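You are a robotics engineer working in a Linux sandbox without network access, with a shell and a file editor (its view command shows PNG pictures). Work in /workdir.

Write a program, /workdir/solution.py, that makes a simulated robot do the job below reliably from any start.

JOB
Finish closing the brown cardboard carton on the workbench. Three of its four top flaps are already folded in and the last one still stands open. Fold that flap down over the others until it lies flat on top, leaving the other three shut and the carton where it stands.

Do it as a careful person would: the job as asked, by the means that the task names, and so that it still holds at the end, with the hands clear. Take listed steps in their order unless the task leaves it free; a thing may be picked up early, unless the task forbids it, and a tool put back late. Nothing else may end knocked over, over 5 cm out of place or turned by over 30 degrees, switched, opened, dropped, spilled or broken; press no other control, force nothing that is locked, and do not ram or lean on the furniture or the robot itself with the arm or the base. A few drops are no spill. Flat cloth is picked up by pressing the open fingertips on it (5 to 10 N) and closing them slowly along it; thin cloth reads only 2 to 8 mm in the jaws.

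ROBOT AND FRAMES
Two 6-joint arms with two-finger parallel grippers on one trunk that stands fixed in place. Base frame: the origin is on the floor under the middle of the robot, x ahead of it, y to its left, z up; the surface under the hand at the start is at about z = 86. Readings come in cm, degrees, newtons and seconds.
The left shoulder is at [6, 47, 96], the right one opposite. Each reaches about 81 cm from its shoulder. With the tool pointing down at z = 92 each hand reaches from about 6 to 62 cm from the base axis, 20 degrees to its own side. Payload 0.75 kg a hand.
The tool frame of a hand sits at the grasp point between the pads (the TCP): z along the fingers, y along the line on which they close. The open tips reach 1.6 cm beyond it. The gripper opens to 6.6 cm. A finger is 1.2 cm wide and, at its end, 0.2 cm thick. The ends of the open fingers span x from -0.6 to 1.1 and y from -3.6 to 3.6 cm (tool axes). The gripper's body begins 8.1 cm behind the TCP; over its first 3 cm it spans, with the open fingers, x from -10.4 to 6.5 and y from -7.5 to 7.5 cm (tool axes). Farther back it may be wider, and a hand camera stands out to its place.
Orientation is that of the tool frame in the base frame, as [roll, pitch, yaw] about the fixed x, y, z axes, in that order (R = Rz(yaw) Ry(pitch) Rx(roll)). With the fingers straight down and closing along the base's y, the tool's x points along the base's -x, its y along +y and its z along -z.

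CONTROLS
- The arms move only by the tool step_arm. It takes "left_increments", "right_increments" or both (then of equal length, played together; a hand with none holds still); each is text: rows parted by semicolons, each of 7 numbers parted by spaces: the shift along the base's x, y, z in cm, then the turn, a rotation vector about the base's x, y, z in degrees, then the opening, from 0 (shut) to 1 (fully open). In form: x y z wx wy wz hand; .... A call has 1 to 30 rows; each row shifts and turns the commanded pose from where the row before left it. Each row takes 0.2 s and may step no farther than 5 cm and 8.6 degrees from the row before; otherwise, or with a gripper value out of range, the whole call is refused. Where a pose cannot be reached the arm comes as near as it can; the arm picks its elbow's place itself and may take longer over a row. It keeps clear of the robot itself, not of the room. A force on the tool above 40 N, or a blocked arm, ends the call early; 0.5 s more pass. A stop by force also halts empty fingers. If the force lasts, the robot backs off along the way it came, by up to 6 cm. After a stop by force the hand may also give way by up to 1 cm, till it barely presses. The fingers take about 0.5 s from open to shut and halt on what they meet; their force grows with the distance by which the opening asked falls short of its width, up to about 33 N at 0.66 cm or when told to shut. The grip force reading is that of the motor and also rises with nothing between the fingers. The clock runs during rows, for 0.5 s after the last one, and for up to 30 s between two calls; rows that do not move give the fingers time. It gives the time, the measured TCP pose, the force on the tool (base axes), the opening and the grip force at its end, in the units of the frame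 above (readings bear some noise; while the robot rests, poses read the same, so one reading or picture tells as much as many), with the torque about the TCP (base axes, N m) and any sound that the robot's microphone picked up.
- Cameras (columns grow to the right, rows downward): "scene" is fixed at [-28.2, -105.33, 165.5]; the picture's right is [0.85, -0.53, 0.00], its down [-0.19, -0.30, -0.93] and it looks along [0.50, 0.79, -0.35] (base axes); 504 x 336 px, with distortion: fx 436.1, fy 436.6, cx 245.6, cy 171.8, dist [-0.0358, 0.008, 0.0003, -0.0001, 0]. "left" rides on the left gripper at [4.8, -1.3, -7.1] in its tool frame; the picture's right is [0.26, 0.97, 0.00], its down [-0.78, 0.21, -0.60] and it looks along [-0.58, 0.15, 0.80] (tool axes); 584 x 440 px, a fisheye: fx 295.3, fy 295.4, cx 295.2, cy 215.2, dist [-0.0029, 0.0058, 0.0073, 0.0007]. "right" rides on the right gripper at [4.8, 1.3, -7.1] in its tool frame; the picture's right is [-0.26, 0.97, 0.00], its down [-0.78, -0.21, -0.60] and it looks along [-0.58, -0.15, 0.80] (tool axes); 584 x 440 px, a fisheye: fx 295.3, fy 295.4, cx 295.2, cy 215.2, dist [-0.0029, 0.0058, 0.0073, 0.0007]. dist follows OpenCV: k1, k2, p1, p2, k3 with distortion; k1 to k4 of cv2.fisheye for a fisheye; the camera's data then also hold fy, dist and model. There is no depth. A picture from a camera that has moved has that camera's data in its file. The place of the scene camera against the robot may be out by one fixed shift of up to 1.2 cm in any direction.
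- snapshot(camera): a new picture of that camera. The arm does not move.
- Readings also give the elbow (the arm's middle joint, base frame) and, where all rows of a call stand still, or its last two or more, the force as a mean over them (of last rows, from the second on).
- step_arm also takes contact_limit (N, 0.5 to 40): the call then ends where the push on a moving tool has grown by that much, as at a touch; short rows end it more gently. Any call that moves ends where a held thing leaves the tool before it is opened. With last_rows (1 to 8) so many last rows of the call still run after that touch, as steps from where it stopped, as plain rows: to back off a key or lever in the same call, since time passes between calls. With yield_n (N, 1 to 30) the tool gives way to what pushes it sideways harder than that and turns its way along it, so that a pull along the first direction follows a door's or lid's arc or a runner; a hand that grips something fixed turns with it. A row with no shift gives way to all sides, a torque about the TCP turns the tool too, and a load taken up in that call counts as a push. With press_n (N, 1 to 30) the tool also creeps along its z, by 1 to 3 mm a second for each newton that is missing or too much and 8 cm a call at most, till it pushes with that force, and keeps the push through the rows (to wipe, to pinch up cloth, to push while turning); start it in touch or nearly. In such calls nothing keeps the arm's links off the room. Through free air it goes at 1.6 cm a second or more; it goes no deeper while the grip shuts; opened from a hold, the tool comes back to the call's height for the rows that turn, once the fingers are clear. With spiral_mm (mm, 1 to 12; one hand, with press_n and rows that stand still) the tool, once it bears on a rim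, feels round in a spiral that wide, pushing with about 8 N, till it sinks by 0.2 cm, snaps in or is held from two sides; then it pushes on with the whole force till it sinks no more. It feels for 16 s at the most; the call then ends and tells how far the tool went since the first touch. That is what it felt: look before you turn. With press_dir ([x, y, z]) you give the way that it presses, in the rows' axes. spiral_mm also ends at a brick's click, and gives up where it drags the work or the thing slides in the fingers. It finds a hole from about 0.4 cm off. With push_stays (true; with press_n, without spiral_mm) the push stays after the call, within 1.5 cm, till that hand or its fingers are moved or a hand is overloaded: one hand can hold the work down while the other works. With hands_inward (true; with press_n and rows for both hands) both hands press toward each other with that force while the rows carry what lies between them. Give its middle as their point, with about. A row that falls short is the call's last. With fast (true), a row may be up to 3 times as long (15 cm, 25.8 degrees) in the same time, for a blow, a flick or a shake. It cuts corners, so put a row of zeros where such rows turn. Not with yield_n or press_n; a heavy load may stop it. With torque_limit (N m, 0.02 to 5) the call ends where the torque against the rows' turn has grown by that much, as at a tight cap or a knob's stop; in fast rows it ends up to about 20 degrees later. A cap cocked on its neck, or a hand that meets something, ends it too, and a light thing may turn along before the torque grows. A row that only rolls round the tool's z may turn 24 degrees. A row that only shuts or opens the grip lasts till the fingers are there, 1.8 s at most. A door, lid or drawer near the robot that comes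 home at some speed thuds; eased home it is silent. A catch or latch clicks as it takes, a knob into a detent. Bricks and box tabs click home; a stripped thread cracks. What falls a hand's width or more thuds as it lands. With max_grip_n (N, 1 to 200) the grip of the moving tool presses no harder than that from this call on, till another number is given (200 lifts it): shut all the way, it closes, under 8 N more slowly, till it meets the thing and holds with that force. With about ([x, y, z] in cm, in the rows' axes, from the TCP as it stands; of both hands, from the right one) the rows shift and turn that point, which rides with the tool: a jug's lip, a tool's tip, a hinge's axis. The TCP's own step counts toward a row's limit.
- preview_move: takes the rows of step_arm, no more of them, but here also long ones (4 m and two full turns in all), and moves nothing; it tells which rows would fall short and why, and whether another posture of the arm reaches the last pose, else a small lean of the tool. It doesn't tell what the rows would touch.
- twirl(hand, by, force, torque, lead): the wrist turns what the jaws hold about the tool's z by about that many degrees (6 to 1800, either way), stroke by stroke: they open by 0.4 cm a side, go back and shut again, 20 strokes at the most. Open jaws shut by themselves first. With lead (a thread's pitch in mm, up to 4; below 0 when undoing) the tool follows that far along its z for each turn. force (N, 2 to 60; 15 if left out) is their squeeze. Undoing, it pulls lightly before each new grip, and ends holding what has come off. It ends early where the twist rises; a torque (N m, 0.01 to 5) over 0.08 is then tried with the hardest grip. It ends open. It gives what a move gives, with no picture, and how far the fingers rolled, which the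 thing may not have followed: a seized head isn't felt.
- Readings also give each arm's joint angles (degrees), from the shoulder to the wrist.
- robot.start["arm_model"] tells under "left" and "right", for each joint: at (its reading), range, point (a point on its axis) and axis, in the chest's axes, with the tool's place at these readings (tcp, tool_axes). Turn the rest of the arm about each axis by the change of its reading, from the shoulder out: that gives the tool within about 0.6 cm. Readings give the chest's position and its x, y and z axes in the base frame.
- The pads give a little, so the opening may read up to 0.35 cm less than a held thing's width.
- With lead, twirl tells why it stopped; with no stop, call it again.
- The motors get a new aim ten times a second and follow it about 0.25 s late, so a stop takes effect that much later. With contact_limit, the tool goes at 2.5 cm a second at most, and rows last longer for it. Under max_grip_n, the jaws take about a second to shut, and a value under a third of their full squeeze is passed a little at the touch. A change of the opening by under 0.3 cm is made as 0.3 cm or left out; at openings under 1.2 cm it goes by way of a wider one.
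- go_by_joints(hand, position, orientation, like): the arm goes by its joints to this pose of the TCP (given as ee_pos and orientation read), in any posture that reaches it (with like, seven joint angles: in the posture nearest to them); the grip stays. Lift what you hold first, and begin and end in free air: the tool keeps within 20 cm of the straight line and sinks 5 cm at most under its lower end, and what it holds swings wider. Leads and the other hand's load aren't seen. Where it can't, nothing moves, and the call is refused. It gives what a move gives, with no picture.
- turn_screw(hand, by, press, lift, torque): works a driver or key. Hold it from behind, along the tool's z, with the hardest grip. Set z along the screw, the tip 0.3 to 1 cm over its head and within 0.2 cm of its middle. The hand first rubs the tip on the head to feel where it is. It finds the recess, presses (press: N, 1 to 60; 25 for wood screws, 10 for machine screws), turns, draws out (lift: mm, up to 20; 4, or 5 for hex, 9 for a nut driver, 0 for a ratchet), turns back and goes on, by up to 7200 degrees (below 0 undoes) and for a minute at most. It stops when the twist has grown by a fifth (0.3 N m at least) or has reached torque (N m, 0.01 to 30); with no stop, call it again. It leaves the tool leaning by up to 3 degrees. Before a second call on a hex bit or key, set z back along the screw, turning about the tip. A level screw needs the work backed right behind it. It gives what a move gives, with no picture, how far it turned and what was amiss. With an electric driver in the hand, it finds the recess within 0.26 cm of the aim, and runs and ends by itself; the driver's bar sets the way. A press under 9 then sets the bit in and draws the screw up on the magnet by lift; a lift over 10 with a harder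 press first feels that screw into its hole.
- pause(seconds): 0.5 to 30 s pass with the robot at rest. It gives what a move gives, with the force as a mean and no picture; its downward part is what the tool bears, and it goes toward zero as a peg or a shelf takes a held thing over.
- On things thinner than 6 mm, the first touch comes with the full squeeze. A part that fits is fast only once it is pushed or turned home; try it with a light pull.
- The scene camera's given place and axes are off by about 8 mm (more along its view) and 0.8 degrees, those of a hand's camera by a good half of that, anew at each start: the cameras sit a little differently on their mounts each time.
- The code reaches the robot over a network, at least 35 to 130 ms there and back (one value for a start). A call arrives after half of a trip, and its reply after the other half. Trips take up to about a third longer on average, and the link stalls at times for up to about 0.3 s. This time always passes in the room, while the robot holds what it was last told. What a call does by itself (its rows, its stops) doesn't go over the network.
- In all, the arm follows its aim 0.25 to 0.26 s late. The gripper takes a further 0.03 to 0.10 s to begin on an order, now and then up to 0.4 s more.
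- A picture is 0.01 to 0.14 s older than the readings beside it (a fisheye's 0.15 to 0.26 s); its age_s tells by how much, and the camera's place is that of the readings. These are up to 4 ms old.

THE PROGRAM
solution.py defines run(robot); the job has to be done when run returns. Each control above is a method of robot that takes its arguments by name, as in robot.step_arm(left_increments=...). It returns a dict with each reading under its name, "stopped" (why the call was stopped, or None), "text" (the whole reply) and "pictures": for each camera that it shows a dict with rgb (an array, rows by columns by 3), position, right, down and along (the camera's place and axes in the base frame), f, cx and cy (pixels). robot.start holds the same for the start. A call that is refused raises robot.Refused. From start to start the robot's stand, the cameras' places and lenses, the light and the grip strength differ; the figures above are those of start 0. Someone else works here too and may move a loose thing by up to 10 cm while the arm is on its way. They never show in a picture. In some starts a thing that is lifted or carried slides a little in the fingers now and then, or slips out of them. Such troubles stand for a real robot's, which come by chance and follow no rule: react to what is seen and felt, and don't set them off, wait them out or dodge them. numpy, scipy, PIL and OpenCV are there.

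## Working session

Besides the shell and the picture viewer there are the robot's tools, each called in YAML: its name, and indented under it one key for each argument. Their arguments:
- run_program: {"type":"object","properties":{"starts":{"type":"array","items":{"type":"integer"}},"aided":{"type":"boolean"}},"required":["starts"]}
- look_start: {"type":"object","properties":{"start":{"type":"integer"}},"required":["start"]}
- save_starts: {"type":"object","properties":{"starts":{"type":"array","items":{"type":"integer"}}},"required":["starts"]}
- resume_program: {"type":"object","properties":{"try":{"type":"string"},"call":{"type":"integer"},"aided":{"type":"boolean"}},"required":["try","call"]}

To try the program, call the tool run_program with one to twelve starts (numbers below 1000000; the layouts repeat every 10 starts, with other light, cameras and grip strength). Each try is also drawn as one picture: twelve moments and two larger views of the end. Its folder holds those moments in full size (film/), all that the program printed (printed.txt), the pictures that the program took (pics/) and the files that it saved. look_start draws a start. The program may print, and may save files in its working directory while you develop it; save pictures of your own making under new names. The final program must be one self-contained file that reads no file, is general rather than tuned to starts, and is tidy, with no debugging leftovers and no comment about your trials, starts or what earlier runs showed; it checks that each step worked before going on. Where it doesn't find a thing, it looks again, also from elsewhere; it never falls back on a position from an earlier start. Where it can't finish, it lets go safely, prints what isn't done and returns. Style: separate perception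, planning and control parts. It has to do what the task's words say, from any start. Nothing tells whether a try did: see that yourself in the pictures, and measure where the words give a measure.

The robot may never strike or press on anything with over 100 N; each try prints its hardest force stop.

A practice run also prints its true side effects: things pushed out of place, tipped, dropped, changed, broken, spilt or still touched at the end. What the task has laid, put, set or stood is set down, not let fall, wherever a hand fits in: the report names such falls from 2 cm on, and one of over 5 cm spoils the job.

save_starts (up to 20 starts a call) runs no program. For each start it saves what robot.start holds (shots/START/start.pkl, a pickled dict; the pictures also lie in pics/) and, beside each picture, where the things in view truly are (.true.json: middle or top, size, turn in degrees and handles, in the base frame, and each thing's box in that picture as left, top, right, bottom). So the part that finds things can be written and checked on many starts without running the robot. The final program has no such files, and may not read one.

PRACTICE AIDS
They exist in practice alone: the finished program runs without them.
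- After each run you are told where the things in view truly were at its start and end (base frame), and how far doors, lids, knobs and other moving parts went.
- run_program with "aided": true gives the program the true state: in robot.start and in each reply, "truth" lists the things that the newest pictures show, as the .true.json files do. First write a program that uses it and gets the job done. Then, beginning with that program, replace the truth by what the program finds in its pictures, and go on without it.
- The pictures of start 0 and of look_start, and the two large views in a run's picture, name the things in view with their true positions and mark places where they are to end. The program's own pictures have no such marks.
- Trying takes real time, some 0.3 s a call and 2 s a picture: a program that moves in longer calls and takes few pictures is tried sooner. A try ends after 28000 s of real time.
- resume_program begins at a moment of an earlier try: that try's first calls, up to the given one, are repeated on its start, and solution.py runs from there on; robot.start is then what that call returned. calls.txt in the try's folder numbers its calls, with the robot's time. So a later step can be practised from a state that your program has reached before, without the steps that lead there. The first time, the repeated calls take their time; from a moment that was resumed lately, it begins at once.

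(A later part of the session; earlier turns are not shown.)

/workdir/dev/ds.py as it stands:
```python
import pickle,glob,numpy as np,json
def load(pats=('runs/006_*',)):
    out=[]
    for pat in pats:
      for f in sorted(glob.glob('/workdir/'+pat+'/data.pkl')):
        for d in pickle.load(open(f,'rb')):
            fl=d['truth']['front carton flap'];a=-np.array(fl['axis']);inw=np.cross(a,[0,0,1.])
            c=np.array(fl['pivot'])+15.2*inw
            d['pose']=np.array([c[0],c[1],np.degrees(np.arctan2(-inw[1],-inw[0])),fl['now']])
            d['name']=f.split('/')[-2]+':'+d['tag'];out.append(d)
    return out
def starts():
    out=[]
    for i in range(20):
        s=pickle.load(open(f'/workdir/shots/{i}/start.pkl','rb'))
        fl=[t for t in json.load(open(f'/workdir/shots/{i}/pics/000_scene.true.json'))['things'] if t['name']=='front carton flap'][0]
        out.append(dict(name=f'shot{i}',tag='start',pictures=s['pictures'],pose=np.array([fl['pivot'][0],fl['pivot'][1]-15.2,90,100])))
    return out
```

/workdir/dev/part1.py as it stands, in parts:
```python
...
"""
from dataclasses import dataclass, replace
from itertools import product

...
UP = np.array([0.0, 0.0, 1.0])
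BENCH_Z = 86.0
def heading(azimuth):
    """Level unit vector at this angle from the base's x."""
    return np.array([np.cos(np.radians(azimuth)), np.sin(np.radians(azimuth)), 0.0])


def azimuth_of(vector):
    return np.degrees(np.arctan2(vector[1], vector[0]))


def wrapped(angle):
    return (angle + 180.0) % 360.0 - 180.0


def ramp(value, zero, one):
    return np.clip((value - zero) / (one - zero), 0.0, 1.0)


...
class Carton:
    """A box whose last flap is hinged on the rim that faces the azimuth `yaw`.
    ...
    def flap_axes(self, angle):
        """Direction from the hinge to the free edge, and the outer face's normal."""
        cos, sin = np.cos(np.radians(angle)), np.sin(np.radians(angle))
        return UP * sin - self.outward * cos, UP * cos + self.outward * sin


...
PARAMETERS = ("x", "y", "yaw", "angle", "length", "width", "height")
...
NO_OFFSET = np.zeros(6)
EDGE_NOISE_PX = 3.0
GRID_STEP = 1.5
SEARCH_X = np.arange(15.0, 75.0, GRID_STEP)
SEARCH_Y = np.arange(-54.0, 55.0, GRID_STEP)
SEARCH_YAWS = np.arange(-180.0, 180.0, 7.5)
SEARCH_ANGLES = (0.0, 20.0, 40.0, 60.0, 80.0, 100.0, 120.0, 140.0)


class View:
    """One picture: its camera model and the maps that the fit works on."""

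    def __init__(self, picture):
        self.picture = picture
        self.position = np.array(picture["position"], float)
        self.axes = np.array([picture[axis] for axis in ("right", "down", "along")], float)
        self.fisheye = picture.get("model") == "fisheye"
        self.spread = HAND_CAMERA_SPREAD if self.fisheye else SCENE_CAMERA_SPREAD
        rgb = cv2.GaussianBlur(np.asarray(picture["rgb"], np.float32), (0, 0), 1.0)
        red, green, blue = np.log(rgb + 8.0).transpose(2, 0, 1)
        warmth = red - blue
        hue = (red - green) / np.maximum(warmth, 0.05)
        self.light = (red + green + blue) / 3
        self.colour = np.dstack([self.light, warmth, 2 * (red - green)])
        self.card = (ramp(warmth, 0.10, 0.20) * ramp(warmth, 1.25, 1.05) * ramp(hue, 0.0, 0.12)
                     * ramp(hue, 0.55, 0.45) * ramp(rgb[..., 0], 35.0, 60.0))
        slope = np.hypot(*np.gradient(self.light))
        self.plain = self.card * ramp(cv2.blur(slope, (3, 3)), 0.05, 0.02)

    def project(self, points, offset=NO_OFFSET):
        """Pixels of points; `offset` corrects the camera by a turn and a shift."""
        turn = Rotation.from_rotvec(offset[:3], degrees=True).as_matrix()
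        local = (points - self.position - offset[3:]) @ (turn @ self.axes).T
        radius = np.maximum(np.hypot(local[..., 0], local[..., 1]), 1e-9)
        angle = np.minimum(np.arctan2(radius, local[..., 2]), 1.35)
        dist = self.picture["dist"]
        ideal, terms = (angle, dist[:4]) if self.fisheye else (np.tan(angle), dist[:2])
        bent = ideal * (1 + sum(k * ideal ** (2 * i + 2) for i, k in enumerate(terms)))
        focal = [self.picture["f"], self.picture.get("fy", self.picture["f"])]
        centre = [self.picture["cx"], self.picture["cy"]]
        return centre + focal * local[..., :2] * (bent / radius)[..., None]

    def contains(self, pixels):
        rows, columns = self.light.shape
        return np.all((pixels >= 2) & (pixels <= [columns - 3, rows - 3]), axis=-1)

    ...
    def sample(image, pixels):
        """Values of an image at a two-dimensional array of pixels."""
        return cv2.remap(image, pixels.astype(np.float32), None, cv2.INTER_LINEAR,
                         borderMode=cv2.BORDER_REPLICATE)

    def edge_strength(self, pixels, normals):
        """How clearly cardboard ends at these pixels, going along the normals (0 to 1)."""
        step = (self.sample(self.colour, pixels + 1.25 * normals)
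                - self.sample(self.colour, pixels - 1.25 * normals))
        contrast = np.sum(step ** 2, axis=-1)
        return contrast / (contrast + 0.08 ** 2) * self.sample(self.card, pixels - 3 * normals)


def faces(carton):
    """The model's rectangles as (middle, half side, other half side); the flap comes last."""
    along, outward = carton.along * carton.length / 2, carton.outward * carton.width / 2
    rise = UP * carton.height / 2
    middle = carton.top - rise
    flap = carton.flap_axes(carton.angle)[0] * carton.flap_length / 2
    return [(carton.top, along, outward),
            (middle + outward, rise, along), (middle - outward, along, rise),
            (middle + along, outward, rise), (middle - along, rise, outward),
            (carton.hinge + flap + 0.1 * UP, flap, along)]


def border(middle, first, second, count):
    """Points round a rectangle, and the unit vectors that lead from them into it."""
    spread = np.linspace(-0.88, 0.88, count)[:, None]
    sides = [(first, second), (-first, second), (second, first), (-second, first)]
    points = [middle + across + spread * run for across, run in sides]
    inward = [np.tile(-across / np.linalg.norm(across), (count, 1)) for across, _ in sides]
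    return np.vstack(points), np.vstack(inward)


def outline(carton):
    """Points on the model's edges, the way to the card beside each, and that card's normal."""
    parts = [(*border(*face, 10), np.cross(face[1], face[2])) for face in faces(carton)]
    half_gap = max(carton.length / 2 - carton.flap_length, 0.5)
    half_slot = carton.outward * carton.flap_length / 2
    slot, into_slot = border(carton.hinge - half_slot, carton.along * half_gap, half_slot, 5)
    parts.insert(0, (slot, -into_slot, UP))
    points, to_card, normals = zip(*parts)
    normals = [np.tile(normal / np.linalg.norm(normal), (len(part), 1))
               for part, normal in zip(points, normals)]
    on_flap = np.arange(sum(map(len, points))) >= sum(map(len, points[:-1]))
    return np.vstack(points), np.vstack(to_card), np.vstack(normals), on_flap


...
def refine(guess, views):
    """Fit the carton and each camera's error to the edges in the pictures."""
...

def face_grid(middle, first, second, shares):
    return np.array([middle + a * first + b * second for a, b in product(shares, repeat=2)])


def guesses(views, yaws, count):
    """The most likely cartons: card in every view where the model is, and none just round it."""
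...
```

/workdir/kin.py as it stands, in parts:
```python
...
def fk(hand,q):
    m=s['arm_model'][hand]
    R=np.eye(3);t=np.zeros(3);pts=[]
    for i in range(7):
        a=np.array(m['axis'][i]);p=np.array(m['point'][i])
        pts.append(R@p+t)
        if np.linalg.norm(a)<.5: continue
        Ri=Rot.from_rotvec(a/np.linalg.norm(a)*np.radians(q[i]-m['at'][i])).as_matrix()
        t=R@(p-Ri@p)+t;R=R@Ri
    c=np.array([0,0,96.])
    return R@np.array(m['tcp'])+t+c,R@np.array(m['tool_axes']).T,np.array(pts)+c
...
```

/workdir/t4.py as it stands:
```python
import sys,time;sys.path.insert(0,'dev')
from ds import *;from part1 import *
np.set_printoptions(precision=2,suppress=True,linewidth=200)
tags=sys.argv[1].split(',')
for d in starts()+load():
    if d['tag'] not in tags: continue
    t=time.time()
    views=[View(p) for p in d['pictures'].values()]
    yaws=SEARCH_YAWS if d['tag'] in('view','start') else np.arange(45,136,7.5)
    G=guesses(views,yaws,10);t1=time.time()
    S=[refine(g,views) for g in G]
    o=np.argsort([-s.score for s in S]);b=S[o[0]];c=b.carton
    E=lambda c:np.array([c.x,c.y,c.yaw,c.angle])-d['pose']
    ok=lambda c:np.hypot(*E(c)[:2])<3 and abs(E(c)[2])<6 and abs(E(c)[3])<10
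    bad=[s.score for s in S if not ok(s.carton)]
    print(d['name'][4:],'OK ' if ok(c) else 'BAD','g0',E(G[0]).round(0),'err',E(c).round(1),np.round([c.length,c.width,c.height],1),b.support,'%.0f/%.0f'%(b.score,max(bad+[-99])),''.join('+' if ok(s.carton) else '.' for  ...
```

```bash
cd /workdir; python3 - <<'E'
s=open('dev/part1.py').read()
a=s.index('        self.light = (red');b=s.index('    def project')
s=s[:a]+'''        self.light = (red + green + blue) / 3
        colour = np.dstack([self.light, warmth, 2 * (red - green)])
        down, right = np.gradient(colour, axis=(0, 1))
        self.slopes = cv2.GaussianBlur(
            np.dstack([np.sum(a * b, axis=2) for a, b in ((right, right), (right, down), (down, down))]),
            (0, 0), 0.7)
        tan = (ramp(warmth, 0.10, 0.20) * ramp(warmth, 1.25, 1.05) * ramp(hue, 0.0, 0.12)
               * ramp(hue, 0.55, 0.45) * ramp(rgb[..., 0], 35.0, 60.0))
        self.card = tan * ramp(cv2.blur(np.hypot(down[..., 0], right[..., 0]), (3, 3)), 0.08, 0.025)

'''+s[b:]
a=s.index('        step = (self.sample(self.colour');b=s.index('def faces')
s=s[:a]+'''        xx, xy, yy = self.sample(self.slopes, pixels).transpose(2, 0, 1)
        right, down = normals[..., 0], normals[..., 1]
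        across = xx * right ** 2 + 2 * xy * right * down + yy * down ** 2
        lengthwise = xx + yy - across
        return (across / (across + 5 * lengthwise + EDGE_SLOPE ** 2)
                * self.sample(self.card, pixels - 5 * normals))

    @cached_property
    def edge_maps(self):
        """Edge strength near each pixel, at half size, for each direction of the normal."""
        rows, columns = self.light.shape
        pixels = np.dstack(np.meshgrid(np.arange(0, columns, 2), np.arange(0, rows, 2)))
        normals = [heading(360 * i / EDGE_DIRECTIONS)[:2] for i in range(EDGE_DIRECTIONS)]
        disc = cv2.getStructuringElement(cv2.MORPH_ELLIPSE, (5, 5))
        return np.array([cv2.dilate(self.edge_strength(pixels, normal), disc) for normal in normals])


'''+s[b:]
s=s.replace("EDGE_NOISE_PX = 3.0\n","EDGE_NOISE_PX = 3.0\nEDGE_SLOPE = 0.03\nEDGE_DIRECTIONS = 24\n").replace("from itertools","from functools import cached_property\nfrom itertools")
s=s.replace("GRID_STEP = 1.5","GRID_STEP = 1.25").replace("180.0, 7.5)","180.0, 5.0)")
a=s.index('def face_grid')
s=s[:a]+'''def guesses(view, yaws, count):
    """The cartons whose level edges (rim, slot and the flap's free edge) best fit one view."""
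    margin = int(36 / GRID_STEP)
    xs = SEARCH_X[0] + GRID_STEP * np.arange(-margin, len(SEARCH_X) + margin)
    ys = SEARCH_Y[0] + GRID_STEP * np.arange(-margin, len(SEARCH_Y) + margin)

    @cache
    def plane(z):
        cells = np.stack(np.meshgrid(xs, ys, z, indexing="ij"), axis=-1)[:, :, 0]
        pixels = view.project(cells)
        inside = view.contains(pixels)
        column, row = (np.where(inside[..., None], pixels, 0) / 2 + 0.5).astype(int).transpose(2, 0, 1)
        return np.gradient(pixels, axis=(0, 1)), inside, row, column

    @cache
    def evidence(z, direction):
        """Over a level plane, the strength of an edge that runs towards this azimuth."""
        (by_x, by_y), inside, row, column = plane(z)
        run = heading(direction)
        tangent = by_x * run[0] + by_y * run[1]
        normal = np.arctan2(tangent[..., 0], -tangent[..., 1]) / (2 * np.pi) * EDGE_DIRECTIONS
        strength = view.edge_maps[np.rint(normal).astype(int) % EDGE_DIRECTIONS, row, column]
        return np.where(inside, strength, 0.25).astype(np.float32)

    def edge_score(middle, half, count):
        """Mean evidence along an edge that has the card on its left, seen from above."""
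        strength = evidence(round(middle[2], 1), round(azimuth_of(half)) % 360)
        points = middle + np.linspace(-0.9, 0.9, count)[:, None] * half
        steps = np.rint(points[:, :2] / GRID_STEP).astype(int) + margin
        return sum(strength[i:i + len(SEARCH_X), j:j + len(SEARCH_Y)] for i, j in steps) / count

    scores = np.zeros((len(yaws), len(SEARCH_ANGLES), len(SEARCH_X), len(SEARCH_Y)), np.float32)
    for i, yaw in enumerate(yaws):
        carton = Carton(0.0, 0.0, yaw, 0.0)
        top, along, outward = faces(carton)[0]
        rim = (edge_score(top + outward, -along, 8) + edge_score(top - outward, along, 8)
               + edge_score(top + along, outward, 8) + edge_score(top - along, -outward, 8))
        middle, across, run = slot(carton)
        gap = (edge_score(middle + across, -run, 4) + edge_score(middle - across, run, 4)) / 2
        for j, angle in enumerate(SEARCH_ANGLES):
            free_edge = carton.hinge + carton.flap_length * carton.flap_axes(angle)[0]
            flap = np.maximum(edge_score(free_edge, along, 8), edge_score(free_edge, -along, 8))
            scores[i, j] = rim + (gap + flap if angle > 0 else 0.8)
    found = []
    for _ in range(count):
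        i, j, row, column = np.unravel_index(np.argmax(scores), scores.shape)
        found.append(Carton(SEARCH_X[row], SEARCH_Y[column], yaws[i], SEARCH_ANGLES[j]))
        scores[np.ix_(np.abs(wrapped(yaws - yaws[i])) < 12,
                      np.abs(np.array(SEARCH_ANGLES) - SEARCH_ANGLES[j]) < 15,
                      np.abs(SEARCH_X - SEARCH_X[row]) < 5,
                      np.abs(SEARCH_Y - SEARCH_Y[column]) < 5)] = -np.inf
    return found
'''
s=s.replace("import cached_property","import cache, cached_property")
s=s.replace('''    half_gap = max(carton.length / 2 - carton.flap_length, 0.5)
    half_slot = carton.outward * carton.flap_length / 2
    slot, into_slot = border(carton.hinge - half_slot, carton.along * half_gap, half_slot, 5)
    parts.insert(0, (slot, -into_slot, UP))
''','''    round_slot, into_slot = border(*slot(carton), 5)
    parts.insert(0, (round_slot, -into_slot, UP))
''').replace('''def border(''','''def slot(carton):
    """The gap between the two inner flaps that the last flap is to cover, as a rectangle."""
    half_run = carton.outward * carton.flap_length / 2
    half_gap = max(carton.length / 2 - carton.flap_length, 0.5)
    return carton.hinge - half_run, carton.along * half_gap, half_run


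def border(''')
open('dev/part1.py','w').write(s)
E
sed -i 's/G=guesses(views,yaws,10)/G=[g for v in views for g in guesses(v,yaws,5)]/; s/np.arange(45,136,7.5)/np.arange(45,136,5.)/' t4.py; python3 t4.py view,start
```

```text
0 BAD g0 [-10. -26.   0. -60.] err [ -10.8  -24.8 -181.6 -100. ] [34.2 29.8 18.4] [0.33 0.21 0.  ] -9/-9 ............... 1.2 1.2
1 OK  g0 [-0.  1.  0.  0.] err [0.4 0.9 0.2 3.8] [34.3 30.3 17.9] [0.7  0.3  0.14] 43/33 +++............ 1.1 1.2
2 OK  g0 [-2.  1.  0. 20.] err [-1.1 -0.1 -0.1 10. ] [34.2 30.  18.2] [0.65 0.37 0.87] 34/33 .+............. 1.1 1.2
3 OK  g0 [-0. -0.  0. 20.] err [ 0.5 -0.1 -1.1  2.2] [34.1 30.1 18. ] [0.81 0.2  0.51] 45/25 ++.++.......... 1.1 1.2
4 OK  g0 [ 1. -2.  0. 20.] err [ 0.4 -0.1 -1.6  3. ] [34.2 30.1 17.7] [0.73 0.29 0.39] 36/15 ++..+.......... 1.1 1.2
5 OK  g0 [-3.  2.  0.  0.] err [-0.8  0.6  0.8  3.3] [33.9 30.  18.2] [0.74 0.53 0.38] 51/40 ++.+........... 1.1 1.2
6 OK  g0 [-2.  1.  0. 20.] err [-0.8  1.   0.1  1.7] [34.2 30.1 17.9] [0.78 0.25 0.14] 42/23 ++..+.......... 1.0 1.2
7 OK  g0 [-2.  1.  0.  0.] err [-1.1  0.3 -0.8 -0.6] [34.1 30.1 17.8] [0.75 0.33 0.18] 40/20 ++.++.......... 1.1 1.1
8 OK  g0 [-3. -0.  0. 20.] err [-1.8 -0.6 -1.8  0.5] [34.2 29.9 18.1] [0.81 0.4  0.  ] 52/33 +++............ 1.1 1.2
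9 BAD g0 [ 1. -0.  0. 20.] err [-0.1  4.2  2.  -2.3] [34.  29.7 18.2] [0.49 0.2  0.3 ] 20/20 +++............ 1.1 1.3
10 OK  g0 [-0. -0.  0.  0.] err [0.6 0.3 0.  4.6] [34. 30. 18.] [0.59 0.22 0.36] 36/-19 ++.+........... 1.1 1.2
11 BAD g0 [-2.  5.  0.  0.] err [ -3.3   4.   -0.2 -80. ] [34.4 29.9 18.2] [0.71 0.18 0.19] 22/22 ............... 1.1 1.2
12 OK  g0 [ 4.  1.  0. 20.] err [ 0.1 -0.1  0.2  1. ] [34.1 30.3 18.2] [0.5  0.45 0.22] 26/11 +.+............ 1.1 1.2
13 OK  g0 [-0. -0.  0.  0.] err [ 0.3 -0.6 -0.8  1.5] [34.2 30.2 18.3] [0.78 0.25 0.63] 46/30 ++..+.......... 1.1 1.2
14 OK  g0 [-0.  1.  0.  0.] err [-0.7 -0.2 -2.   0.4] [34.4 30.4 18.3] [0.63 0.27 0.36] 25/8 ++..+.......... 1.1 1.2
15 OK  g0 [1. 2. 0. 0.] err [-0.7 -0.   0.8  1.3] [34.1 30.  18.2] [0.56 0.42 0.43] 34/21 ++............. 1.1 1.2
16 OK  g0 [ 2. -0.  0.  0.] err [1.4 1.2 0.3 1. ] [34.  30.3 18.3] [0.62 0.22 0.37] 42/25 +++............ 1.1 1.3
17 OK  g0 [-0. -0.  0.  0.] err [ 0.   0.1 -1.3  1.1] [34.  29.9 18.2] [0.78 0.24 0.32] 40/24 ++..+.......... 1.1 1.2
18 OK  g0 [-0. -2.  0.  0.] err [ 0.5 -1.2  1.3 -1.9] [33.9 30.1 18. ] [0.46 0.3  0.  ] 15/-0 ++............. 1.1 1.2
19 OK  g0 [-0. -0.  0.  0.] err [ 1.4 -0.6  0.4  5.4] [34.3 30.3 18.5] [0.71 0.25 0.47] 35/29 ++............. 1.0 1.2
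start0:view OK  g0 [ 2.  5.  0. 20.] err [ 0.2  0.2 -0.  -4. ] [33.7 29.7 17.7] [0.46 0.66 0.71] 83/62 ++..+++........ 1.1 1.4
start1:view OK  g0 [-0.  1.  0.  0.] err [ 0.6 -0.1 -0.3 -2.3] [34.2 30.2 17.4] [0.74 0.67 0.63] 121/79 +++..++++.....+ 1.2 1.3
start10:view OK  g0 [ 1. -0.  0.  0.] err [ 0.7 -0.5 -0.5  0.5] [33.8 29.9 18. ] [0.61 0.68 0.59] 101/73 ++++.++........ 1.1 1.4
start11:view OK  g0 [-3.  5.  0.  0.] err [-0.5  0.2 -0.4 -2. ] [33.5 29.7 17.6] [0.65 0.69 0.69] 109/83 ++.+.+++....... 1.1 1.4
start12:view OK  g0 [ 4.  1.  0. 20.] err [ 0.4 -0.3 -0.  -0.9] [34.  30.3 17.7] [0.51 0.63 0.62] 76/43 +.+..++..+..... 1.2 1.4
start15:view OK  g0 [1. 2. 0. 0.] err [ 0.2 -0.2  0.6 -0.5] [34.  30.2 17.7] [0.54 0.59 0.62] 74/51 ++..+.+++...... 1.2 1.5
start2:view OK  g0 [-2. -0.  0. 20.] err [-0.2 -0.6 -0.7 -1.6] [34.  30.1 17.9] [0.69 0.64 0.7 ] 97/93 ++...++..+..... 1.1 1.3
start3:view OK  g0 [-0. -0.  0. 20.] err [ 0.3 -0.5 -1.2 -1.9] [34.1 30.2 17.7] [0.77 0.65 0.68] 106/93 ++..++++....... 1.0 1.3
start5:view OK  g0 [-3.  2.  0.  0.] err [-0.2 -0.1 -0.  -0.3] [33.5 29.8 18. ] [0.71 0.64 0.52] 84/79 ++...++++...... 1.0 1.4
start6:view OK  g0 [-2.  1.  0. 20.] err [ 0.3 -0.  -0.8 -1.2] [33.8 29.9 17.8] [0.76 0.66 0.73] 113/73 ++..++..++..... 1.0 1.3
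start7:view OK  g0 [-2.  1.  0.  0.] err [-0.4 -0.1 -0.2 -2.9] [33.9 30.1 17.7] [0.75 0.63 0.72] 107/79 ++.+.+++....... 1.0 1.4
start8:view OK  g0 [-3.  1.  0.  0.] err [-0.7 -0.1 -1.3 -1. ] [33.8 30.  18. ] [0.82 0.61 0.55] 96/70 ++...++........ 1.0 1.4
```

```bash
cd /workdir; python3 t4.py pre,mid,ajar,end | cut -c1-150 | sed 's/g0 \[[^]]*\]//'
```

```text
start0:pre OK   err [-0.   0.3 -0.1 -1.2] [33.6 29.8 17.9] [0.45 0.67 0.5 ] 64/44 ++++.++........ 0.6 1.4
start0:mid OK   err [-0.2  0.1  0.3  1.1] [33.7 29.6 17.9] [0.46 0.68] 58/50 ..++.+.+.. 0.5 0.7
start0:ajar OK   err [0.  0.2 0.5 0.4] [33.8 29.9 17.9] [0.49 0.81 0.73] 100/63 +....+....+.... 0.7 1.4
start0:end OK   err [0.  0.1 0.5 0.2] [33.8 29.8 18. ] [0.43 0.68 0.69] 78/54 +....+....+.... 0.7 1.4
start1:pre OK   err [ 0.8 -0.4  0.   3.9] [34.1 30.  17.9] [0.74 0.69 0.54] 110/69 +++.+++++...... 0.6 1.2
start1:mid OK   err [-2.2 -0.4  1.  -0.9] [35.  29.5 18.1] [0.6  0.59] 52/49 ........+. 0.4 0.7
start1:ajar OK   err [ 0.  -0.5  0.6  0.1] [34.2 29.9 18.1] [0.66 0.75 0.62] 105/65 ++...+....+.... 0.7 1.4
start1:end OK   err [-0.6  0.2  1.1  0. ] [34.5 30.1 17.9] [0.72 0.66 0.57] 94/69 +....+....+.... 0.7 1.4
start10:pre OK   err [ 0.3 -0.4 -0.3  1.2] [33.7 29.9 18. ] [0.63 0.68 0.57] 99/62 ++++.++........ 0.6 1.4
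start10:mid OK   err [-0.2 -0.1  0.4 -0.7] [34.  29.9 18. ] [0.57 0.66] 73/64 ++.+....++ 0.4 0.8
start10:ajar OK   err [ 0.2 -0.3 -0.2  0. ] [34.  29.9 18. ] [0.58 0.68 0.7 ] 100/77 +....+....+.... 0.7 1.4
start10:end OK   err [ 0.3 -0.3 -0.3  0. ] [34.  29.9 18. ] [0.58 0.67 0.7 ] 99/73 +....+.....+... 0.6 1.4
start11:pre OK   err [-0.  -0.2 -0.5  2.3] [33.5 29.5 18.1] [0.65 0.69 0.57] 95/61 ++.+.+++....... 0.7 1.4
start11:mid OK   err [-1.3  1.1  0.9  0.1] [33.8 29.9 17.8] [0.63 0.69] 79/71 +...+.+... 0.4 0.7
start11:ajar OK   err [-0.7 -0.   0.6 -0.2] [33.7 29.6 18.1] [0.6  0.76 0.65] 100/50 ++...+.+..+.... 0.7 1.3
start11:end OK   err [-0.7  0.2  0.4  0. ] [33.8 29.7 18. ] [0.6  0.68 0.62] 89/66 +....+....+..+. 0.7 1.4
start12:pre OK   err [ 0.4 -0.3  0.3  0.8] [34.1 30.2 17.9] [0.52 0.64 0.54] 66/33 ++.+.++..+..... 0.7 1.4
start12:mid BAD  err [  0.4  -0.    0.4 -43.4] [34.3 30.2 17.9] [0.34 0.54] 15/15 ........+. 0.4 0.7
start12:ajar OK   err [ 0.6 -0.1  0.1  0. ] [33.9 30.3 18.2] [0.44 0.77 0.7 ] 82/42 +.+..+....++... 0.6 1.4
start12:end OK   err [ 0.2 -0.2 -0.1  0. ] [34.1 30.2 18. ] [0.45 0.69 0.67] 74/55 +....+....+.... 0.7 1.4
start15:pre OK   err [-0.   0.5  1.2  2.1] [34.3 30.3 17.9] [0.53 0.59 0.45] 56/32 ++.....++...... 0.7 1.4
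start15:mid OK   err [-0.4 -0.3  0.4  0.5] [34.2 30.1 18. ] [0.43 0.51] 23/17 +......... 0.4 0.7
start15:ajar OK   err [-0.4 -0.4  1.   0. ] [34.1 30.1 18.2] [0.41 0.62 0.61] 57/30 +.+..+++..++... 0.7 1.4
start15:end OK   err [-0.5 -0.4  1.4  0. ] [34.1 30.  18.2] [0.42 0.6  0.63] 59/33 +.+..+++..+..+. 0.7 1.4
start2:pre OK   err [-0.2 -0.5 -0.6  2.3] [34.1 30.  18. ] [0.72 0.66 0.57] 86/42 ++.+.++..+..... 0.6 1.3
start2:mid OK   err [-0.4 -0.5 -0.4 -0.7] [34.1 30.1 18.1] [0.67 0.65] 65/61 +..++..++. 0.4 0.7
start2:ajar OK   err [-0.6 -0.3 -0.2 -0.1] [34.  30.1 18.2] [0.73 0.77 0.69] 103/56 +....+....++... 0.6 1.4
start2:end OK   err [-0.4 -0.5 -0.2  0.1] [34.3 30.  18.3] [0.64 0.65 0.65] 81/54 +....+....++... 0.7 1.4
start3:pre OK   err [ 0.2 -0.4 -0.9  2.6] [34.2 30.1 17.8] [0.81 0.68 0.56] 100/58 ++.++++.+...... 0.6 1.4
start3:mid OK   err [ 0.4 -0.8 -1.  -0.2] [34.2 30.  18.1] [0.76 0.65] 78/64 .+.+++.... 0.4 0.7
start3:ajar OK   err [-0.  -0.4 -0.6 -0.2] [34.  30.3 18.1] [0.73 0.8  0.72] 111/55 +....+....++... 0.6 1.3
start3:end OK   err [ 0.1 -0.4 -0.6  0.5] [34.3 30.3 18.1] [0.7  0.69 0.66] 93/60 +....+....++... 0.7 1.4
start5:pre OK   err [-0.  -0.1  0.1  2.6] [33.6 29.7 18.2] [0.71 0.66 0.55] 83/59 ++.++.+++...... 0.6 1.3
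start5:mid OK   err [-0.6  0.5  0.3 -0.7] [33.8 30.  17.9] [0.68 0.64] 65/53 +..+++.... 0.4 0.7
start5:ajar OK   err [-0.6 -0.5  0.8  0. ] [33.9 29.6 18.3] [0.69 0.67 0.67] 88/57 +....+.++...... 0.6 1.4
start5:end OK   err [-0.3 -0.3  0.8  0. ] [33.8 29.7 18.2] [0.7  0.68 0.65] 88/58 +....++.+.+.... 0.6 1.4
start6:pre OK   err [-1.1  0.5  0.4  3.2] [34.1 30.  17.5] [0.78 0.55 0.45] 78/45 ++...++........ 0.7 1.3
start6:mid BAD  err [ -0.7   0.1   0.8 -45. ] [34.3 29.8 18.1] [0.6  0.61] 46/46 ...+...... 0.4 0.7
start6:ajar OK   err [-0.3 -0.2  0.3  0.3] [34.  29.8 18.1] [0.82 0.79 0.7 ] 118/68 +....+....++.+. 0.7 1.4
start6:end OK   err [-0.3 -0.2  0.4  0.3] [34.1 29.8 18. ] [0.71 0.68 0.67] 95/60 +....+....++..+ 0.6 1.4
start7:pre OK   err [-0.2 -0.1  0.2  3.7] [33.9 29.9 18.1] [0.74 0.65 0.58] 93/61 ++.+.+++....... 0.6 1.4
start7:mid BAD  err [ -0.5  -0.3   0.9 -28.9] [34.2 29.9 18. ] [0.45 0.51] 25/25 .....+.... 0.4 0.7
start7:ajar OK   err [-0.5  0.1  0.6  0. ] [34.1 30.1 18.1] [0.68 0.64 0.63] 85/68 +....+.....+... 0.7 1.3
start7:end OK   err [-0.5  0.1  0.5  0. ] [34.1 30.1 18.2] [0.68 0.63 0.62] 84/64 +....+......... 0.7 1.5
start8:pre OK   err [-0.5  0.1 -1.1  0.9] [33.9 29.9 18.1] [0.81 0.65 0.56] 95/57 +++..++........ 0.7 1.3
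start8:mid OK   err [-0.3 -0.6 -1.1 -1.3] [33.8 29.9 18. ] [0.68 0.59] 60/52 ++...+.... 0.4 0.7
start8:ajar OK   err [-0.9 -0.1 -1.4  0. ] [34.2 30.  18.2] [0.69 0.66 0.67] 88/61 +....+....++... 0.6 1.3
start8:end OK   err [-0.9 -0.1 -1.5  0. ] [34.1 30.  18.3] [0.7  0.63 0.67] 88/62 +....+....+.... 0.7 1.4
```

```bash
cd /workdir; cat >> dev/part1.py <<'E'


def find_carton(views, last=None):
    """The best-fitting carton, or None. `last` is where it was seen a moment ago."""
    yaws = SEARCH_YAWS if last is None else SEARCH_YAWS[np.abs(wrapped(SEARCH_YAWS - last.yaw)) <= 60]
    candidates = [guess for view in views for guess in guesses(view, yaws, 5)]
    if last is not None:
        candidates.append(Carton(last.x, last.y, last.yaw, last.angle))
    best = max((refine(guess, views) for guess in candidates), key=lambda fit: fit.score)
    place = best.carton.x, best.carton.y, best.carton.yaw
    others = [refine(Carton(*place, angle), views) for angle in FLAP_ANGLES]
    best = max([best] + others, key=lambda fit: fit.score)
    convincing = (best.support >= MIN_SUPPORT) & (best.points >= MIN_POINTS)
    return best if convincing.sum() >= min(2, len(views)) else None


def gap_darkness(sighting, number):
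    """How dark the slot or the shadow under a raised flap shows in one view (0 for none)."""
    carton, view = sighting.carton, sighting.views[number]
    across, along = np.meshgrid(np.arange(-7.0, carton.flap_length - 3, 0.2), np.arange(-8.0, 8.1, 0.5),
                                indexing="ij")
    patch = carton.top + across[..., None] * carton.outward + along[..., None] * carton.along
    pixels = view.project(patch, sighting.offsets[number])
    if not view.contains(pixels).all():
        return np.inf
    light = view.sample(view.light, pixels)
    shadow_line = cv2.morphologyEx(light, cv2.MORPH_BLACKHAT, np.ones((25, 1), np.uint8))
    dark_patch = np.median(light) - np.percentile(light, 3)
    return max(np.percentile(shadow_line.max(axis=0), 30), dark_patch - 0.4)
E
python3 - <<'E'
s=open('dev/part1.py').read()
s=s.replace("120.0, 140.0)\n","120.0, 140.0)\nFLAP_ANGLES = (0.0, 4.0, 10.0, *np.arange(20.0, 141.0, 10.0))\nMIN_SUPPORT = 0.45\nMIN_POINTS = 30\n",1)
open('dev/part1.py','w').write(s)
E
cat > t5.py <<'E'
import sys,time;sys.path.insert(0,'dev')
from ds import *;import part1;from part1 import *
from multiprocessing import Pool
np.set_printoptions(precision=2,suppress=True,linewidth=200)
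cv2.setNumThreads(1)
tags=sys.argv[1].split(',')
part1.MIN_SUPPORT=0
def one(d):
    t=time.time()
    views=[View(p) for p in d['pictures'].values()] if d['tag']!='start' else [View(d['pictures']['scene'])]
    last=None if d['tag'] in('view','start') else Carton(d['pose'][0]+5,d['pose'][1]-8,d['pose'][2]+8,100)
    b=find_carton(views,last)
    if b is None: return d['name']+' none'
    c=b.carton;e=np.array([c.x,c.y,c.yaw,c.angle])-d['pose']
    ok=np.hypot(*e[:2])<3 and abs(e[2])<6 and abs(e[3])<10
    return f"{d['name']} {'OK ' if ok else 'BAD'} {d['pose'][3]} {e.round(1)} {b.support} {b.points} dark {np.array([gap_darkness(b,i) for i in range(len(views))])} {time.time()-t:.1f}"
D=[d for t in tags for d in starts()+load(sys.argv[2:] or ('runs/006_*',)) if d['tag']==t]
for l in Pool(2).imap(one,D): print(l)
E
OMP_NUM_THREADS=1 python3 t5.py start,mid,ajar,end
```

```text
shot0 BAD 100.0 [ -11.3  -28.6    0.5 -100. ] [0.4] [87] dark [0.24] 1.5
shot1 OK  100.0 [ 0.2 -1.7  0.6  9.2] [0.72] [146] dark [1.99] 1.5
shot2 OK  100.0 [-1.2  0.1 -0.5  5.9] [0.65] [106] dark [2.55] 1.5
shot3 OK  100.0 [ 0.4 -0.1 -0.8  1.8] [0.81] [108] dark [2.44] 1.5
shot4 OK  100.0 [ 1.  -0.5 -1.5  3.6] [0.74] [102] dark [inf] 1.4
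shot5 OK  100.0 [-1.1  1.3  0.3  1. ] [0.74] [109] dark [2.31] 1.4
shot6 OK  100.0 [-0.7  0.9 -0.1  1.5] [0.77] [117] dark [2.38] 1.4
shot7 OK  100.0 [-0.5  0.5 -0.5 -0.4] [0.76] [109] dark [2.27] 1.4
shot8 OK  100.0 [-2.2 -0.3 -1.6 -0.6] [0.82] [109] dark [2.48] 1.4
shot9 OK  100.0 [0.6 1.3 0.2 2.1] [0.5] [175] dark [1.72] 1.4
shot10 OK  100.0 [0.3 0.3 0.1 3.8] [0.6] [171] dark [1.23] 1.4
shot11 BAD 100.0 [-2.7  2.8 -0.7 18.7] [0.58] [135] dark [1.37] 1.4
shot12 OK  100.0 [ 0.3 -0.3  0.2 -0.5] [0.51] [140] dark [1.89] 1.4
shot13 OK  100.0 [ 0.6 -0.9 -0.   1.6] [0.79] [108] dark [2.45] 1.4
shot14 OK  100.0 [ 0.5 -1.  -0.6  3. ] [0.69] [106] dark [2.34] 1.3
shot15 OK  100.0 [-0.4  1.   0.9  0.6] [0.57] [141] dark [2.55] 1.4
shot16 OK  100.0 [ 1.2 -0.8 -0.   3.2] [0.62] [173] dark [1.65] 1.4
shot17 OK  100.0 [-0.3 -0.4 -1.3  0.4] [0.79] [109] dark [2.43] 1.4
shot18 OK  100.0 [ 0.  -1.1  2.3 -2. ] [0.46] [170] dark [1.85] 1.4
shot19 OK  100.0 [ 1.4 -1.6  0.6  5.7] [0.71] [108] dark [2.3] 1.4
006_start0:mid OK  82.3 [-0.2  0.1  0.3  1.1] [0.46 0.68] [175 116] dark [1.91 2.  ] 2.6
006_start1:mid OK  25.3 [-2.2 -0.4  1.  -0.9] [0.6  0.59] [110 105] dark [2.16 2.24] 2.5
006_start10:mid OK  65.8 [-0.2 -0.1  0.4 -0.7] [0.57 0.66] [171 114] dark [1.47 1.87] 2.6
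006_start11:mid OK  74.0 [-1.3  1.1  0.9  0.1] [0.63 0.69] [135 120] dark [0.47 2.21] 2.5
006_start12:mid BAD 43.4 [  0.4  -0.2   0.5 -43.4] [0.34 0.55] [116  81] dark [1.59 1.88] 2.5
006_start15:mid OK  38.4 [-0.4 -0.4  0.4  0.5] [0.43 0.51] [129  79] dark [2.33 2.08] 2.6
006_start2:mid OK  69.2 [-0.3 -0.5 -0.3 -0.2] [0.67 0.65] [106 106] dark [2.29 2.13] 2.4
006_start3:mid OK  66.7 [ 0.4 -0.8 -1.  -0.4] [0.76 0.66] [108 112] dark [2.21 1.94] 2.5
006_start5:mid OK  63.1 [-0.7  0.4  0.4 -0.5] [0.67 0.64] [109 102] dark [2.   2.06] 2.3
006_start6:mid BAD 45.5 [ -0.6   0.    0.8 -15.5] [0.75 0.62] [69 81] dark [2.14 1.89] 2.5
006_start7:mid BAD 42.6 [ -0.5  -0.3   0.7 -12.6] [0.64 0.63] [69 82] dark [2.11 2.13] 2.3
006_start8:mid OK  53.7 [-0.3 -0.6 -1.1 -1.3] [0.68 0.59] [107 106] dark [2.19 2.13] 2.4
006_start0:ajar OK  1.2 [0.  0.2 0.5 0.4] [0.49 0.81 0.73] [150  91 100] dark [1.3  0.27 0.01] 3.7
006_start1:ajar OK  7.3 [ 0.  -0.5  0.6  0.1] [0.66 0.75 0.62] [128  95 101] dark [1.65 1.03 0.01] 3.6
006_start10:ajar OK  -0.0 [ 0.2 -0.3 -0.2  0. ] [0.58 0.68 0.7 ] [146  89 105] dark [1.8  0.02 0.01] 3.6
006_start11:ajar OK  7.5 [-0.7 -0.   0.6 -0.2] [0.6  0.76 0.65] [116  99 101] dark [1.48 1.1  0.01] 3.6
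006_start12:ajar OK  6.2 [ 0.6 -0.1  0.1  0.1] [0.44 0.77 0.7 ] [121  85 103] dark [0.93 1.05 0.01] 3.6
006_start15:ajar OK  -0.0 [-0.4 -0.4  1.   0. ] [0.41 0.62 0.61] [116  77 110] dark [0.01 0.02 0.01] 3.7
006_start2:ajar OK  5.3 [-0.6 -0.3 -0.2 -0.1] [0.73 0.77 0.69] [ 85  85 103] dark [0.96 0.8  0.01] 3.6
006_start3:ajar OK  8.9 [-0.  -0.4 -0.6 -0.2] [0.73 0.8  0.72] [88 91 99] dark [1.71 1.55 0.01] 3.7
006_start5:ajar OK  -0.0 [-0.6 -0.5  0.8  0. ] [0.69 0.67 0.67] [ 84  77 110] dark [0.02 0.01 0.01] 3.5
006_start6:ajar OK  1.0 [-0.3 -0.2  0.3  1. ] [0.82 0.79 0.73] [90 89 99] dark [0.18 0.14 0.01] 3.7
006_start7:ajar OK  -0.0 [-0.5  0.   0.6  0.2] [0.68 0.64 0.64] [ 83  91 110] dark [0.01 0.02 0.01] 3.8
006_start8:ajar OK  -0.0 [-0.9 -0.1 -1.5  0.4] [0.69 0.65 0.67] [ 84  81 110] dark [0.02 0.01 0.01] 3.6
006_start0:end OK  -0.0 [0.  0.1 0.5 0.2] [0.43 0.68 0.69] [150  91 105] dark [1.32 0.02 0.01] 3.9
006_start1:end OK  -0.0 [-0.6  0.2  1.   0. ] [0.72 0.66 0.57] [112  91 110] dark [0.01 0.01 0.02] 3.7
006_start10:end OK  -0.0 [ 0.3 -0.3 -0.3  0. ] [0.58 0.67 0.7 ] [146  89 105] dark [1.81 0.02 0.01] 3.9
006_start11:end OK  -0.0 [-0.7  0.2  0.5  0. ] [0.61 0.68 0.63] [110  95 110] dark [0.01 0.01 0.01] 3.8
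006_start12:end OK  -0.0 [ 0.2 -0.2 -0.1  0. ] [0.45 0.69 0.67] [116  81 110] dark [0.94 0.02 0.01] 3.7
006_start15:end OK  -0.0 [-0.5 -0.4  1.4  0. ] [0.42 0.6  0.63] [116  77 110] dark [0.01 0.02 0.01] 3.7
006_start2:end OK  -0.0 [-0.3 -0.5 -0.2  0.6] [0.64 0.65 0.65] [ 81  81 110] dark [0.01 0.02 0.01] 3.8
006_start3:end OK  -0.0 [ 0.1 -0.4 -0.6  0.5] [0.7  0.69 0.66] [ 83  87 108] dark [0.02 0.02 0.01] 3.7
006_start5:end OK  -0.0 [-0.3 -0.3  0.8  0. ] [0.7  0.68 0.65] [ 84  77 110] dark [0.02 0.01 0.01] 3.4
006_start6:end OK  -0.0 [-0.2 -0.2  0.4  0.8] [0.71 0.68 0.68] [ 90  89 104] dark [0.02 0.01 0.01] 3.6
006_start7:end OK  -0.0 [-0.5  0.1  0.5  0.1] [0.68 0.64 0.63] [ 84  91 110] dark [0.01 0.01 0.01] 3.6
006_start8:end OK  -0.0 [-0.9 -0.1 -1.5  0.4] [0.7  0.65 0.67] [ 84  81 110] dark [0.02 0.01 0.01] 3.7
```

```bash
cd /workdir; cat > dev/part2.py <<'E'


def is_shut(sighting, number):
    """Whether the flap lies flat; view `number` has to face the flap's free edge."""
    return sighting.carton.angle < FLAT_ANGLE and gap_darkness(sighting, number) < GAP_DARKNESS


def has_moved(before, after):
    return (np.hypot(after.x - before.x, after.y - before.y) > MOVED_DISTANCE
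            or abs(wrapped(after.yaw - before.yaw)) > MOVED_TURN)


# ------------------------------------------------------------------ planning

FINGERTIP = np.array([1.1, 0.0, 1.6])
FINGERS_DOWN = Rotation.from_euler("y", 180.0, degrees=True)
CAMERA_LEAD = 16.0
LOOKOUT_OFFSETS = ((22.0, 6.0, 34.0), (26.0, 13.0, 33.0), (20.0, 16.0, 30.0))
SEARCH_SPOTS = ((40.0, 0.0), (40.0, -22.0), (40.0, 22.0), (52.0, 0.0))
UPRIGHT_TILT = 70.0
LEAST_START_ANGLE = 100.0
CHECK_ANGLE = 70.0
STANDOFF = 14.0
NEAR = 3.0
HOVER = 3.5
DEEPEST = 4.0
SPARE_REACH = 2.0


@dataclass(frozen=True)
class Pose:
    position: np.ndarray
    turn: Rotation

    def shifted(self, by):
        return Pose(self.position + by, self.turn)


def leaning(azimuth, tilt):
    """The tool turned from straight down by `tilt` towards an azimuth."""
    return Rotation.from_euler("yz", [-tilt, azimuth], degrees=True) * FINGERS_DOWN


def lookouts(shoulder, target):
    """Raised poses near a shoulder whose camera has the target clear of the fingers."""
    poses = []
    for ahead, inward, up in LOOKOUT_OFFSETS:
        position = shoulder + [ahead, -inward * np.sign(shoulder[1]), up]
        line = target - position
        tilt = np.degrees(np.arctan2(np.hypot(line[0], line[1]), -line[2])) - CAMERA_LEAD
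        poses.append(Pose(position, leaning(azimuth_of(line), max(tilt, 20.0))))
    return poses


@dataclass(frozen=True)
class Fold:
    """The fingertips' way: from behind the flap, round the hinge and down on to the top."""
    carton: Carton
    pivot: np.ndarray
    radius: float
    azimuth: float
    end_tilt: float

    @property
    def start_angle(self):
        return max(self.carton.angle, LEAST_START_ANGLE)

    @property
    def hover_angle(self):
        return np.degrees(np.arcsin(HOVER / self.radius))

    def at(self, angle):
        """The pose whose fingertips meet the flap when it is this far open."""
        tilt = np.interp(angle, [self.hover_angle, LEAST_START_ANGLE], [self.end_tilt, UPRIGHT_TILT])
        turn = leaning(self.azimuth, tilt)
        tip = self.pivot + self.radius * self.carton.flap_axes(angle)[0]
        return Pose(tip - turn.apply(FINGERTIP), turn)

    def arc(self, first, last):
        return [self.at(angle) for angle in np.linspace(first, last, 2 + int((first - last) / 10))]

    def behind(self, distance):
        return self.at(self.start_angle).shifted(distance * self.carton.outward)

    @property
    def overhead(self):
        """Over the standoff, higher than the flap reaches."""
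        standoff = self.behind(STANDOFF)
        height = self.carton.top[2] + self.carton.flap_length + 7.0
        return standoff.shifted((height - standoff.position[2]) * UP)

    @property
    def hover(self):
        return self.at(self.hover_angle)

    def whole_way(self):
        """Every pose that the arm has to reach, with some reach to spare."""
        return [self.overhead, self.behind(STANDOFF), *self.arc(self.start_angle, self.hover_angle),
                self.hover.shifted(SPARE_REACH * heading(self.azimuth)),
                self.hover.shifted(-(HOVER + DEEPEST) * UP), self.hover, self.overhead]


def possible_folds(carton, shoulder):
    """Ways to fold the flap from this shoulder, from the preferred to the least far-reaching."""
    to_shoulder = carton.along * np.sign((shoulder - carton.hinge) @ carton.along)
    inward = carton.yaw + 180.0
    for off_middle, out_on_flap, end_tilt in ((0.1, 0.6, 44.0), (0.2, 0.6, 48.0), (0.28, 0.55, 52.0),
                                              (0.34, 0.48, 56.0), (0.36, 0.42, 62.0)):
        pivot = carton.hinge + off_middle * carton.length * to_shoulder
        skew = np.clip(wrapped(azimuth_of(pivot - shoulder) - inward), -20.0, 20.0)
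        yield Fold(carton, pivot, out_on_flap * carton.flap_length, inward + skew, end_tilt)


# ------------------------------------------------------------------- control

SIDES = ("left", "right")
ROWS_PER_CALL = 30
TURN_PER_ROW = 6.0
TRAVEL_STEP = 3.0
APPROACH_STEP = 1.5
FOLD_STEP = 0.45
FEEL_STEP = 0.15
FEEL_STRIDE = 0.45
TRACKING_LIMIT = 4.0
TOP_TOLERANCE = 2.3
CLEAR_Z = BENCH_Z + 38.0
ATTEMPTS = 5


class Setback(Exception):
    """A step did not work out."""


class Arm:
    """Moves one hand through poses, and keeps track of what it was told."""

    def __init__(self, robot, side):
        self.robot, self.side = robot, side
        start = robot.start
        joint = np.array(start["arm_model"][side]["point"][1])
        self.shoulder = np.array(start["chest position"]) + joint @ np.array(start["chest axes"])
        self.pose = self.aim = self.read(start)
        self.opening = 1.0

    def read(self, reply):
        return Pose(np.array(reply[f"{self.side}_ee_pos"], float),
                    Rotation.from_euler("xyz", reply[f"{self.side}_orientation"], degrees=True))

    def increments(self, poses):
        return [np.concatenate([after.position - before.position,
                                (after.turn * before.turn.inv()).as_rotvec(degrees=True)])
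                for before, after in zip([self.aim, *poses], poses)]

    def as_arguments(self, rows):
        text = "; ".join(" ".join(f"{value:.4f}" for value in (*row, self.opening)) for row in rows)
        return {f"{self.side}_increments": text}

    def can_reach(self, poses):
        reply = self.robot.preview_move(**self.as_arguments(self.increments(poses)))
        return "fall short" not in reply["text"]

    def play(self, rows):
        for first in range(0, len(rows), ROWS_PER_CALL):
            reply = self.robot.step_arm(**self.as_arguments(rows[first:first + ROWS_PER_CALL]))
            self.pose = self.read(reply)
            if reply["stopped"] or "out of reach" in reply["text"]:
                self.aim = self.pose
                raise Setback(f"the {self.side} arm stopped: {reply['stopped'] or 'out of reach'}")

    def move(self, poses, step=TRAVEL_STEP, settle=2):
        """Go through the poses by `step` a row, stand for `settle` rows and check the arrival."""
        rows = []
        for leg in self.increments(poses):
            count = int(np.ceil(max(np.linalg.norm(leg[:3]) / step,
                                    np.linalg.norm(leg[3:]) / TURN_PER_ROW, 1.0)))
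            rows += [leg / count] * count
        self.play(rows + [np.zeros(6)] * settle)
        self.aim = poses[-1]
        if np.linalg.norm(self.pose.position - self.aim.position) > TRACKING_LIMIT:
            raise Setback(f"the {self.side} hand did not get where it was sent")

    def set_opening(self, opening):
        if opening != self.opening:
            self.opening = opening
            self.play([np.zeros(6)] * 3)

    def withdraw(self):
        """Let up, then draw the hand back along its fingers and up to a clear height."""
        if self.aim.position[2] < CLEAR_Z:
            eased = self.aim.shifted((max(self.pose.position[2] - self.aim.position[2], 0) + 2.5) * UP)
            back = -eased.turn.apply(UP)
            rise = max(CLEAR_Z - eased.position[2], 0.0)
            self.move([eased, eased.shifted(rise * (UP + back * [1, 1, 0]))], APPROACH_STEP, 0)

    def watch(self, target, choice=0):
        """Go to a lookout and point the hand's camera at the target."""
        self.withdraw()
        poses = lookouts(self.shoulder, target)
        choice %= len(poses)
        for pose in poses[choice:] + poses[:choice]:
            if self.can_reach([pose]):
                self.move([pose])
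                break
        self.set_opening(1.0)


class CartonCloser:
    """The job, step by step. One hand folds; the other watches from the far side."""

    def __init__(self, robot):
        self.robot = robot
        self.arms = [Arm(robot, side) for side in SIDES]
        self.carton = None

    def views(self, cameras):
        return [View(self.robot.snapshot(camera=camera)["pictures"][camera]) for camera in cameras]

    def roles(self):
        """The arm behind the flap, which folds, and the other one."""
        return sorted(self.arms, key=lambda arm: -arm.shoulder @ self.carton.outward)

    def survey(self):
        """Find the carton with both hands raised, looking from elsewhere if need be."""
        expected = self.carton
        if expected is None:
            glimpse = find_carton(self.views(["scene"]))
            expected = glimpse and glimpse.carton
        targets = [Carton(x, y, 0.0, 0.0).top for x, y in SEARCH_SPOTS]
        if expected is not None:
            targets = [(expected.top + expected.hinge) / 2] * 2 + targets
        for choice, target in enumerate(targets):
            for arm in self.arms:
                arm.watch(target, choice)
            sighting = find_carton(self.views([*SIDES, "scene"]), self.carton)
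            if sighting is not None:
                self.carton = sighting.carton
                return sighting
        raise Setback("the carton was not found")

    def confirm(self, fold, cameras):
        """Look again and make sure that the carton still stands where the plan has it."""
        sighting = find_carton(self.views(cameras), self.carton)
        if sighting is None:
            raise Setback("the carton went out of sight")
        self.carton = sighting.carton
        if has_moved(fold.carton, self.carton):
            raise Setback("the carton has moved")

    def plan(self, arm):
        for fold in possible_folds(self.carton, arm.shoulder):
            if arm.can_reach(fold.whole_way()):
                return fold
        raise Setback("the flap is out of reach")

    def feel_home(self, arm, fold):
        """Lower the fingertips by small strides until the carton's top holds them up."""
        top = fold.hover.position[2] - HOVER
        heights = [arm.pose.position[2]]
        while arm.aim.position[2] - FEEL_STRIDE > top - DEEPEST:
            arm.move([arm.aim.shifted(-FEEL_STRIDE * UP)], FEEL_STEP, 0)
            heights.append(arm.pose.position[2])
            held_up = len(heights) > 2 and heights[-3] - heights[-1] < 0.4 * FEEL_STRIDE
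            if held_up and heights[-1] < top + TOP_TOLERANCE:
                return
        raise Setback("the fingertips did not feel the carton's top")

    def fold(self):
        arm, watcher = self.roles()
        fold = self.plan(arm)
        arm.set_opening(0.0)
        arm.move([fold.overhead, fold.behind(STANDOFF)])
        self.confirm(fold, [*SIDES, "scene"])
        arm.move([fold.behind(NEAR)], APPROACH_STEP, 0)
        arm.move(fold.arc(fold.start_angle, CHECK_ANGLE), FOLD_STEP)
        self.confirm(fold, [watcher.side, "scene"])
        if self.carton.angle > CHECK_ANGLE + 22.0:
            raise Setback("the flap did not follow the fingertips")
        arm.move(fold.arc(CHECK_ANGLE, fold.hover_angle), FOLD_STEP, 0)
        self.feel_home(arm, fold)
        arm.move([fold.hover], FOLD_STEP, 0)
        arm.move([fold.overhead], settle=0)

    def seen_shut(self):
        sighting = self.survey()
        return is_shut(sighting, SIDES.index(self.roles()[1].side))

    def let_go(self):
        for arm in self.arms:
            try:
                arm.withdraw()
            except (Setback, self.robot.Refused) as trouble:
                print(f"Could not draw the {arm.side} hand fully clear: {trouble}")


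def run(robot):
    closer = CartonCloser(robot)
    for attempt in range(ATTEMPTS + 1):
        try:
            if closer.seen_shut():
                print("Done: the last flap lies flat on the carton and the hands are clear.")
                return
            if attempt < ATTEMPTS:
                closer.fold()
        except (Setback, robot.Refused) as trouble:
            print(f"Backing off: {trouble}")
            closer.let_go()
    print("Not done: the last flap was not seen lying flat on the carton.")
E
python3 - <<'E'
s=open('dev/part1.py').read()
s=s.replace("MIN_POINTS = 30\n","MIN_POINTS = 30\nFLAT_ANGLE = 3.0\nGAP_DARKNESS = 0.08\nMOVED_DISTANCE = 2.8\nMOVED_TURN = 7.0\n").replace("import dataclass, replace","import dataclass")
open('dev/part1.py','w').write(s)
E
cat > dev/trace.py <<'E'


np.set_printoptions(precision=2, suppress=True, linewidth=200)
_find = find_carton
def find_carton(views, last=None):
    s = _find(views, last)
    print('  see', s and (np.array([getattr(s.carton, p) for p in PARAMETERS]).round(1), s.support, s.points, np.array([gap_darkness(s, i) for i in range(len(views))])))
    return s
_play = Arm.play
def play(self, rows):
    step = self.robot.step_arm
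    class R:
        def step_arm(_, **k):
            r = step(**k)
            if 'heard' in r: print('  heard', r['heard'], r['t'])
            self.last = r
            return r
    robot, self.robot = self.robot, R()
    try: _play(self, rows)
    finally: self.robot = robot
Arm.play = play
_move = Arm.move
def move(self, poses, step=TRAVEL_STEP, settle=2):
    _move(self, poses, step, settle)
    r = self.last
    print('  ', r['t'], self.side, self.aim.position, self.pose.position - self.aim.position, r[self.side + '_ft_force'], 'elbow', r[self.side + '_joint angles'][3], [t['now'] for t in r.get('truth', []) if t['name'] == 'front carton flap'])
Arm.move = move
E
cat dev/part1.py dev/part2.py dev/trace.py > solution.py; python3 -c "import solution"
```

```text
(no output)
```

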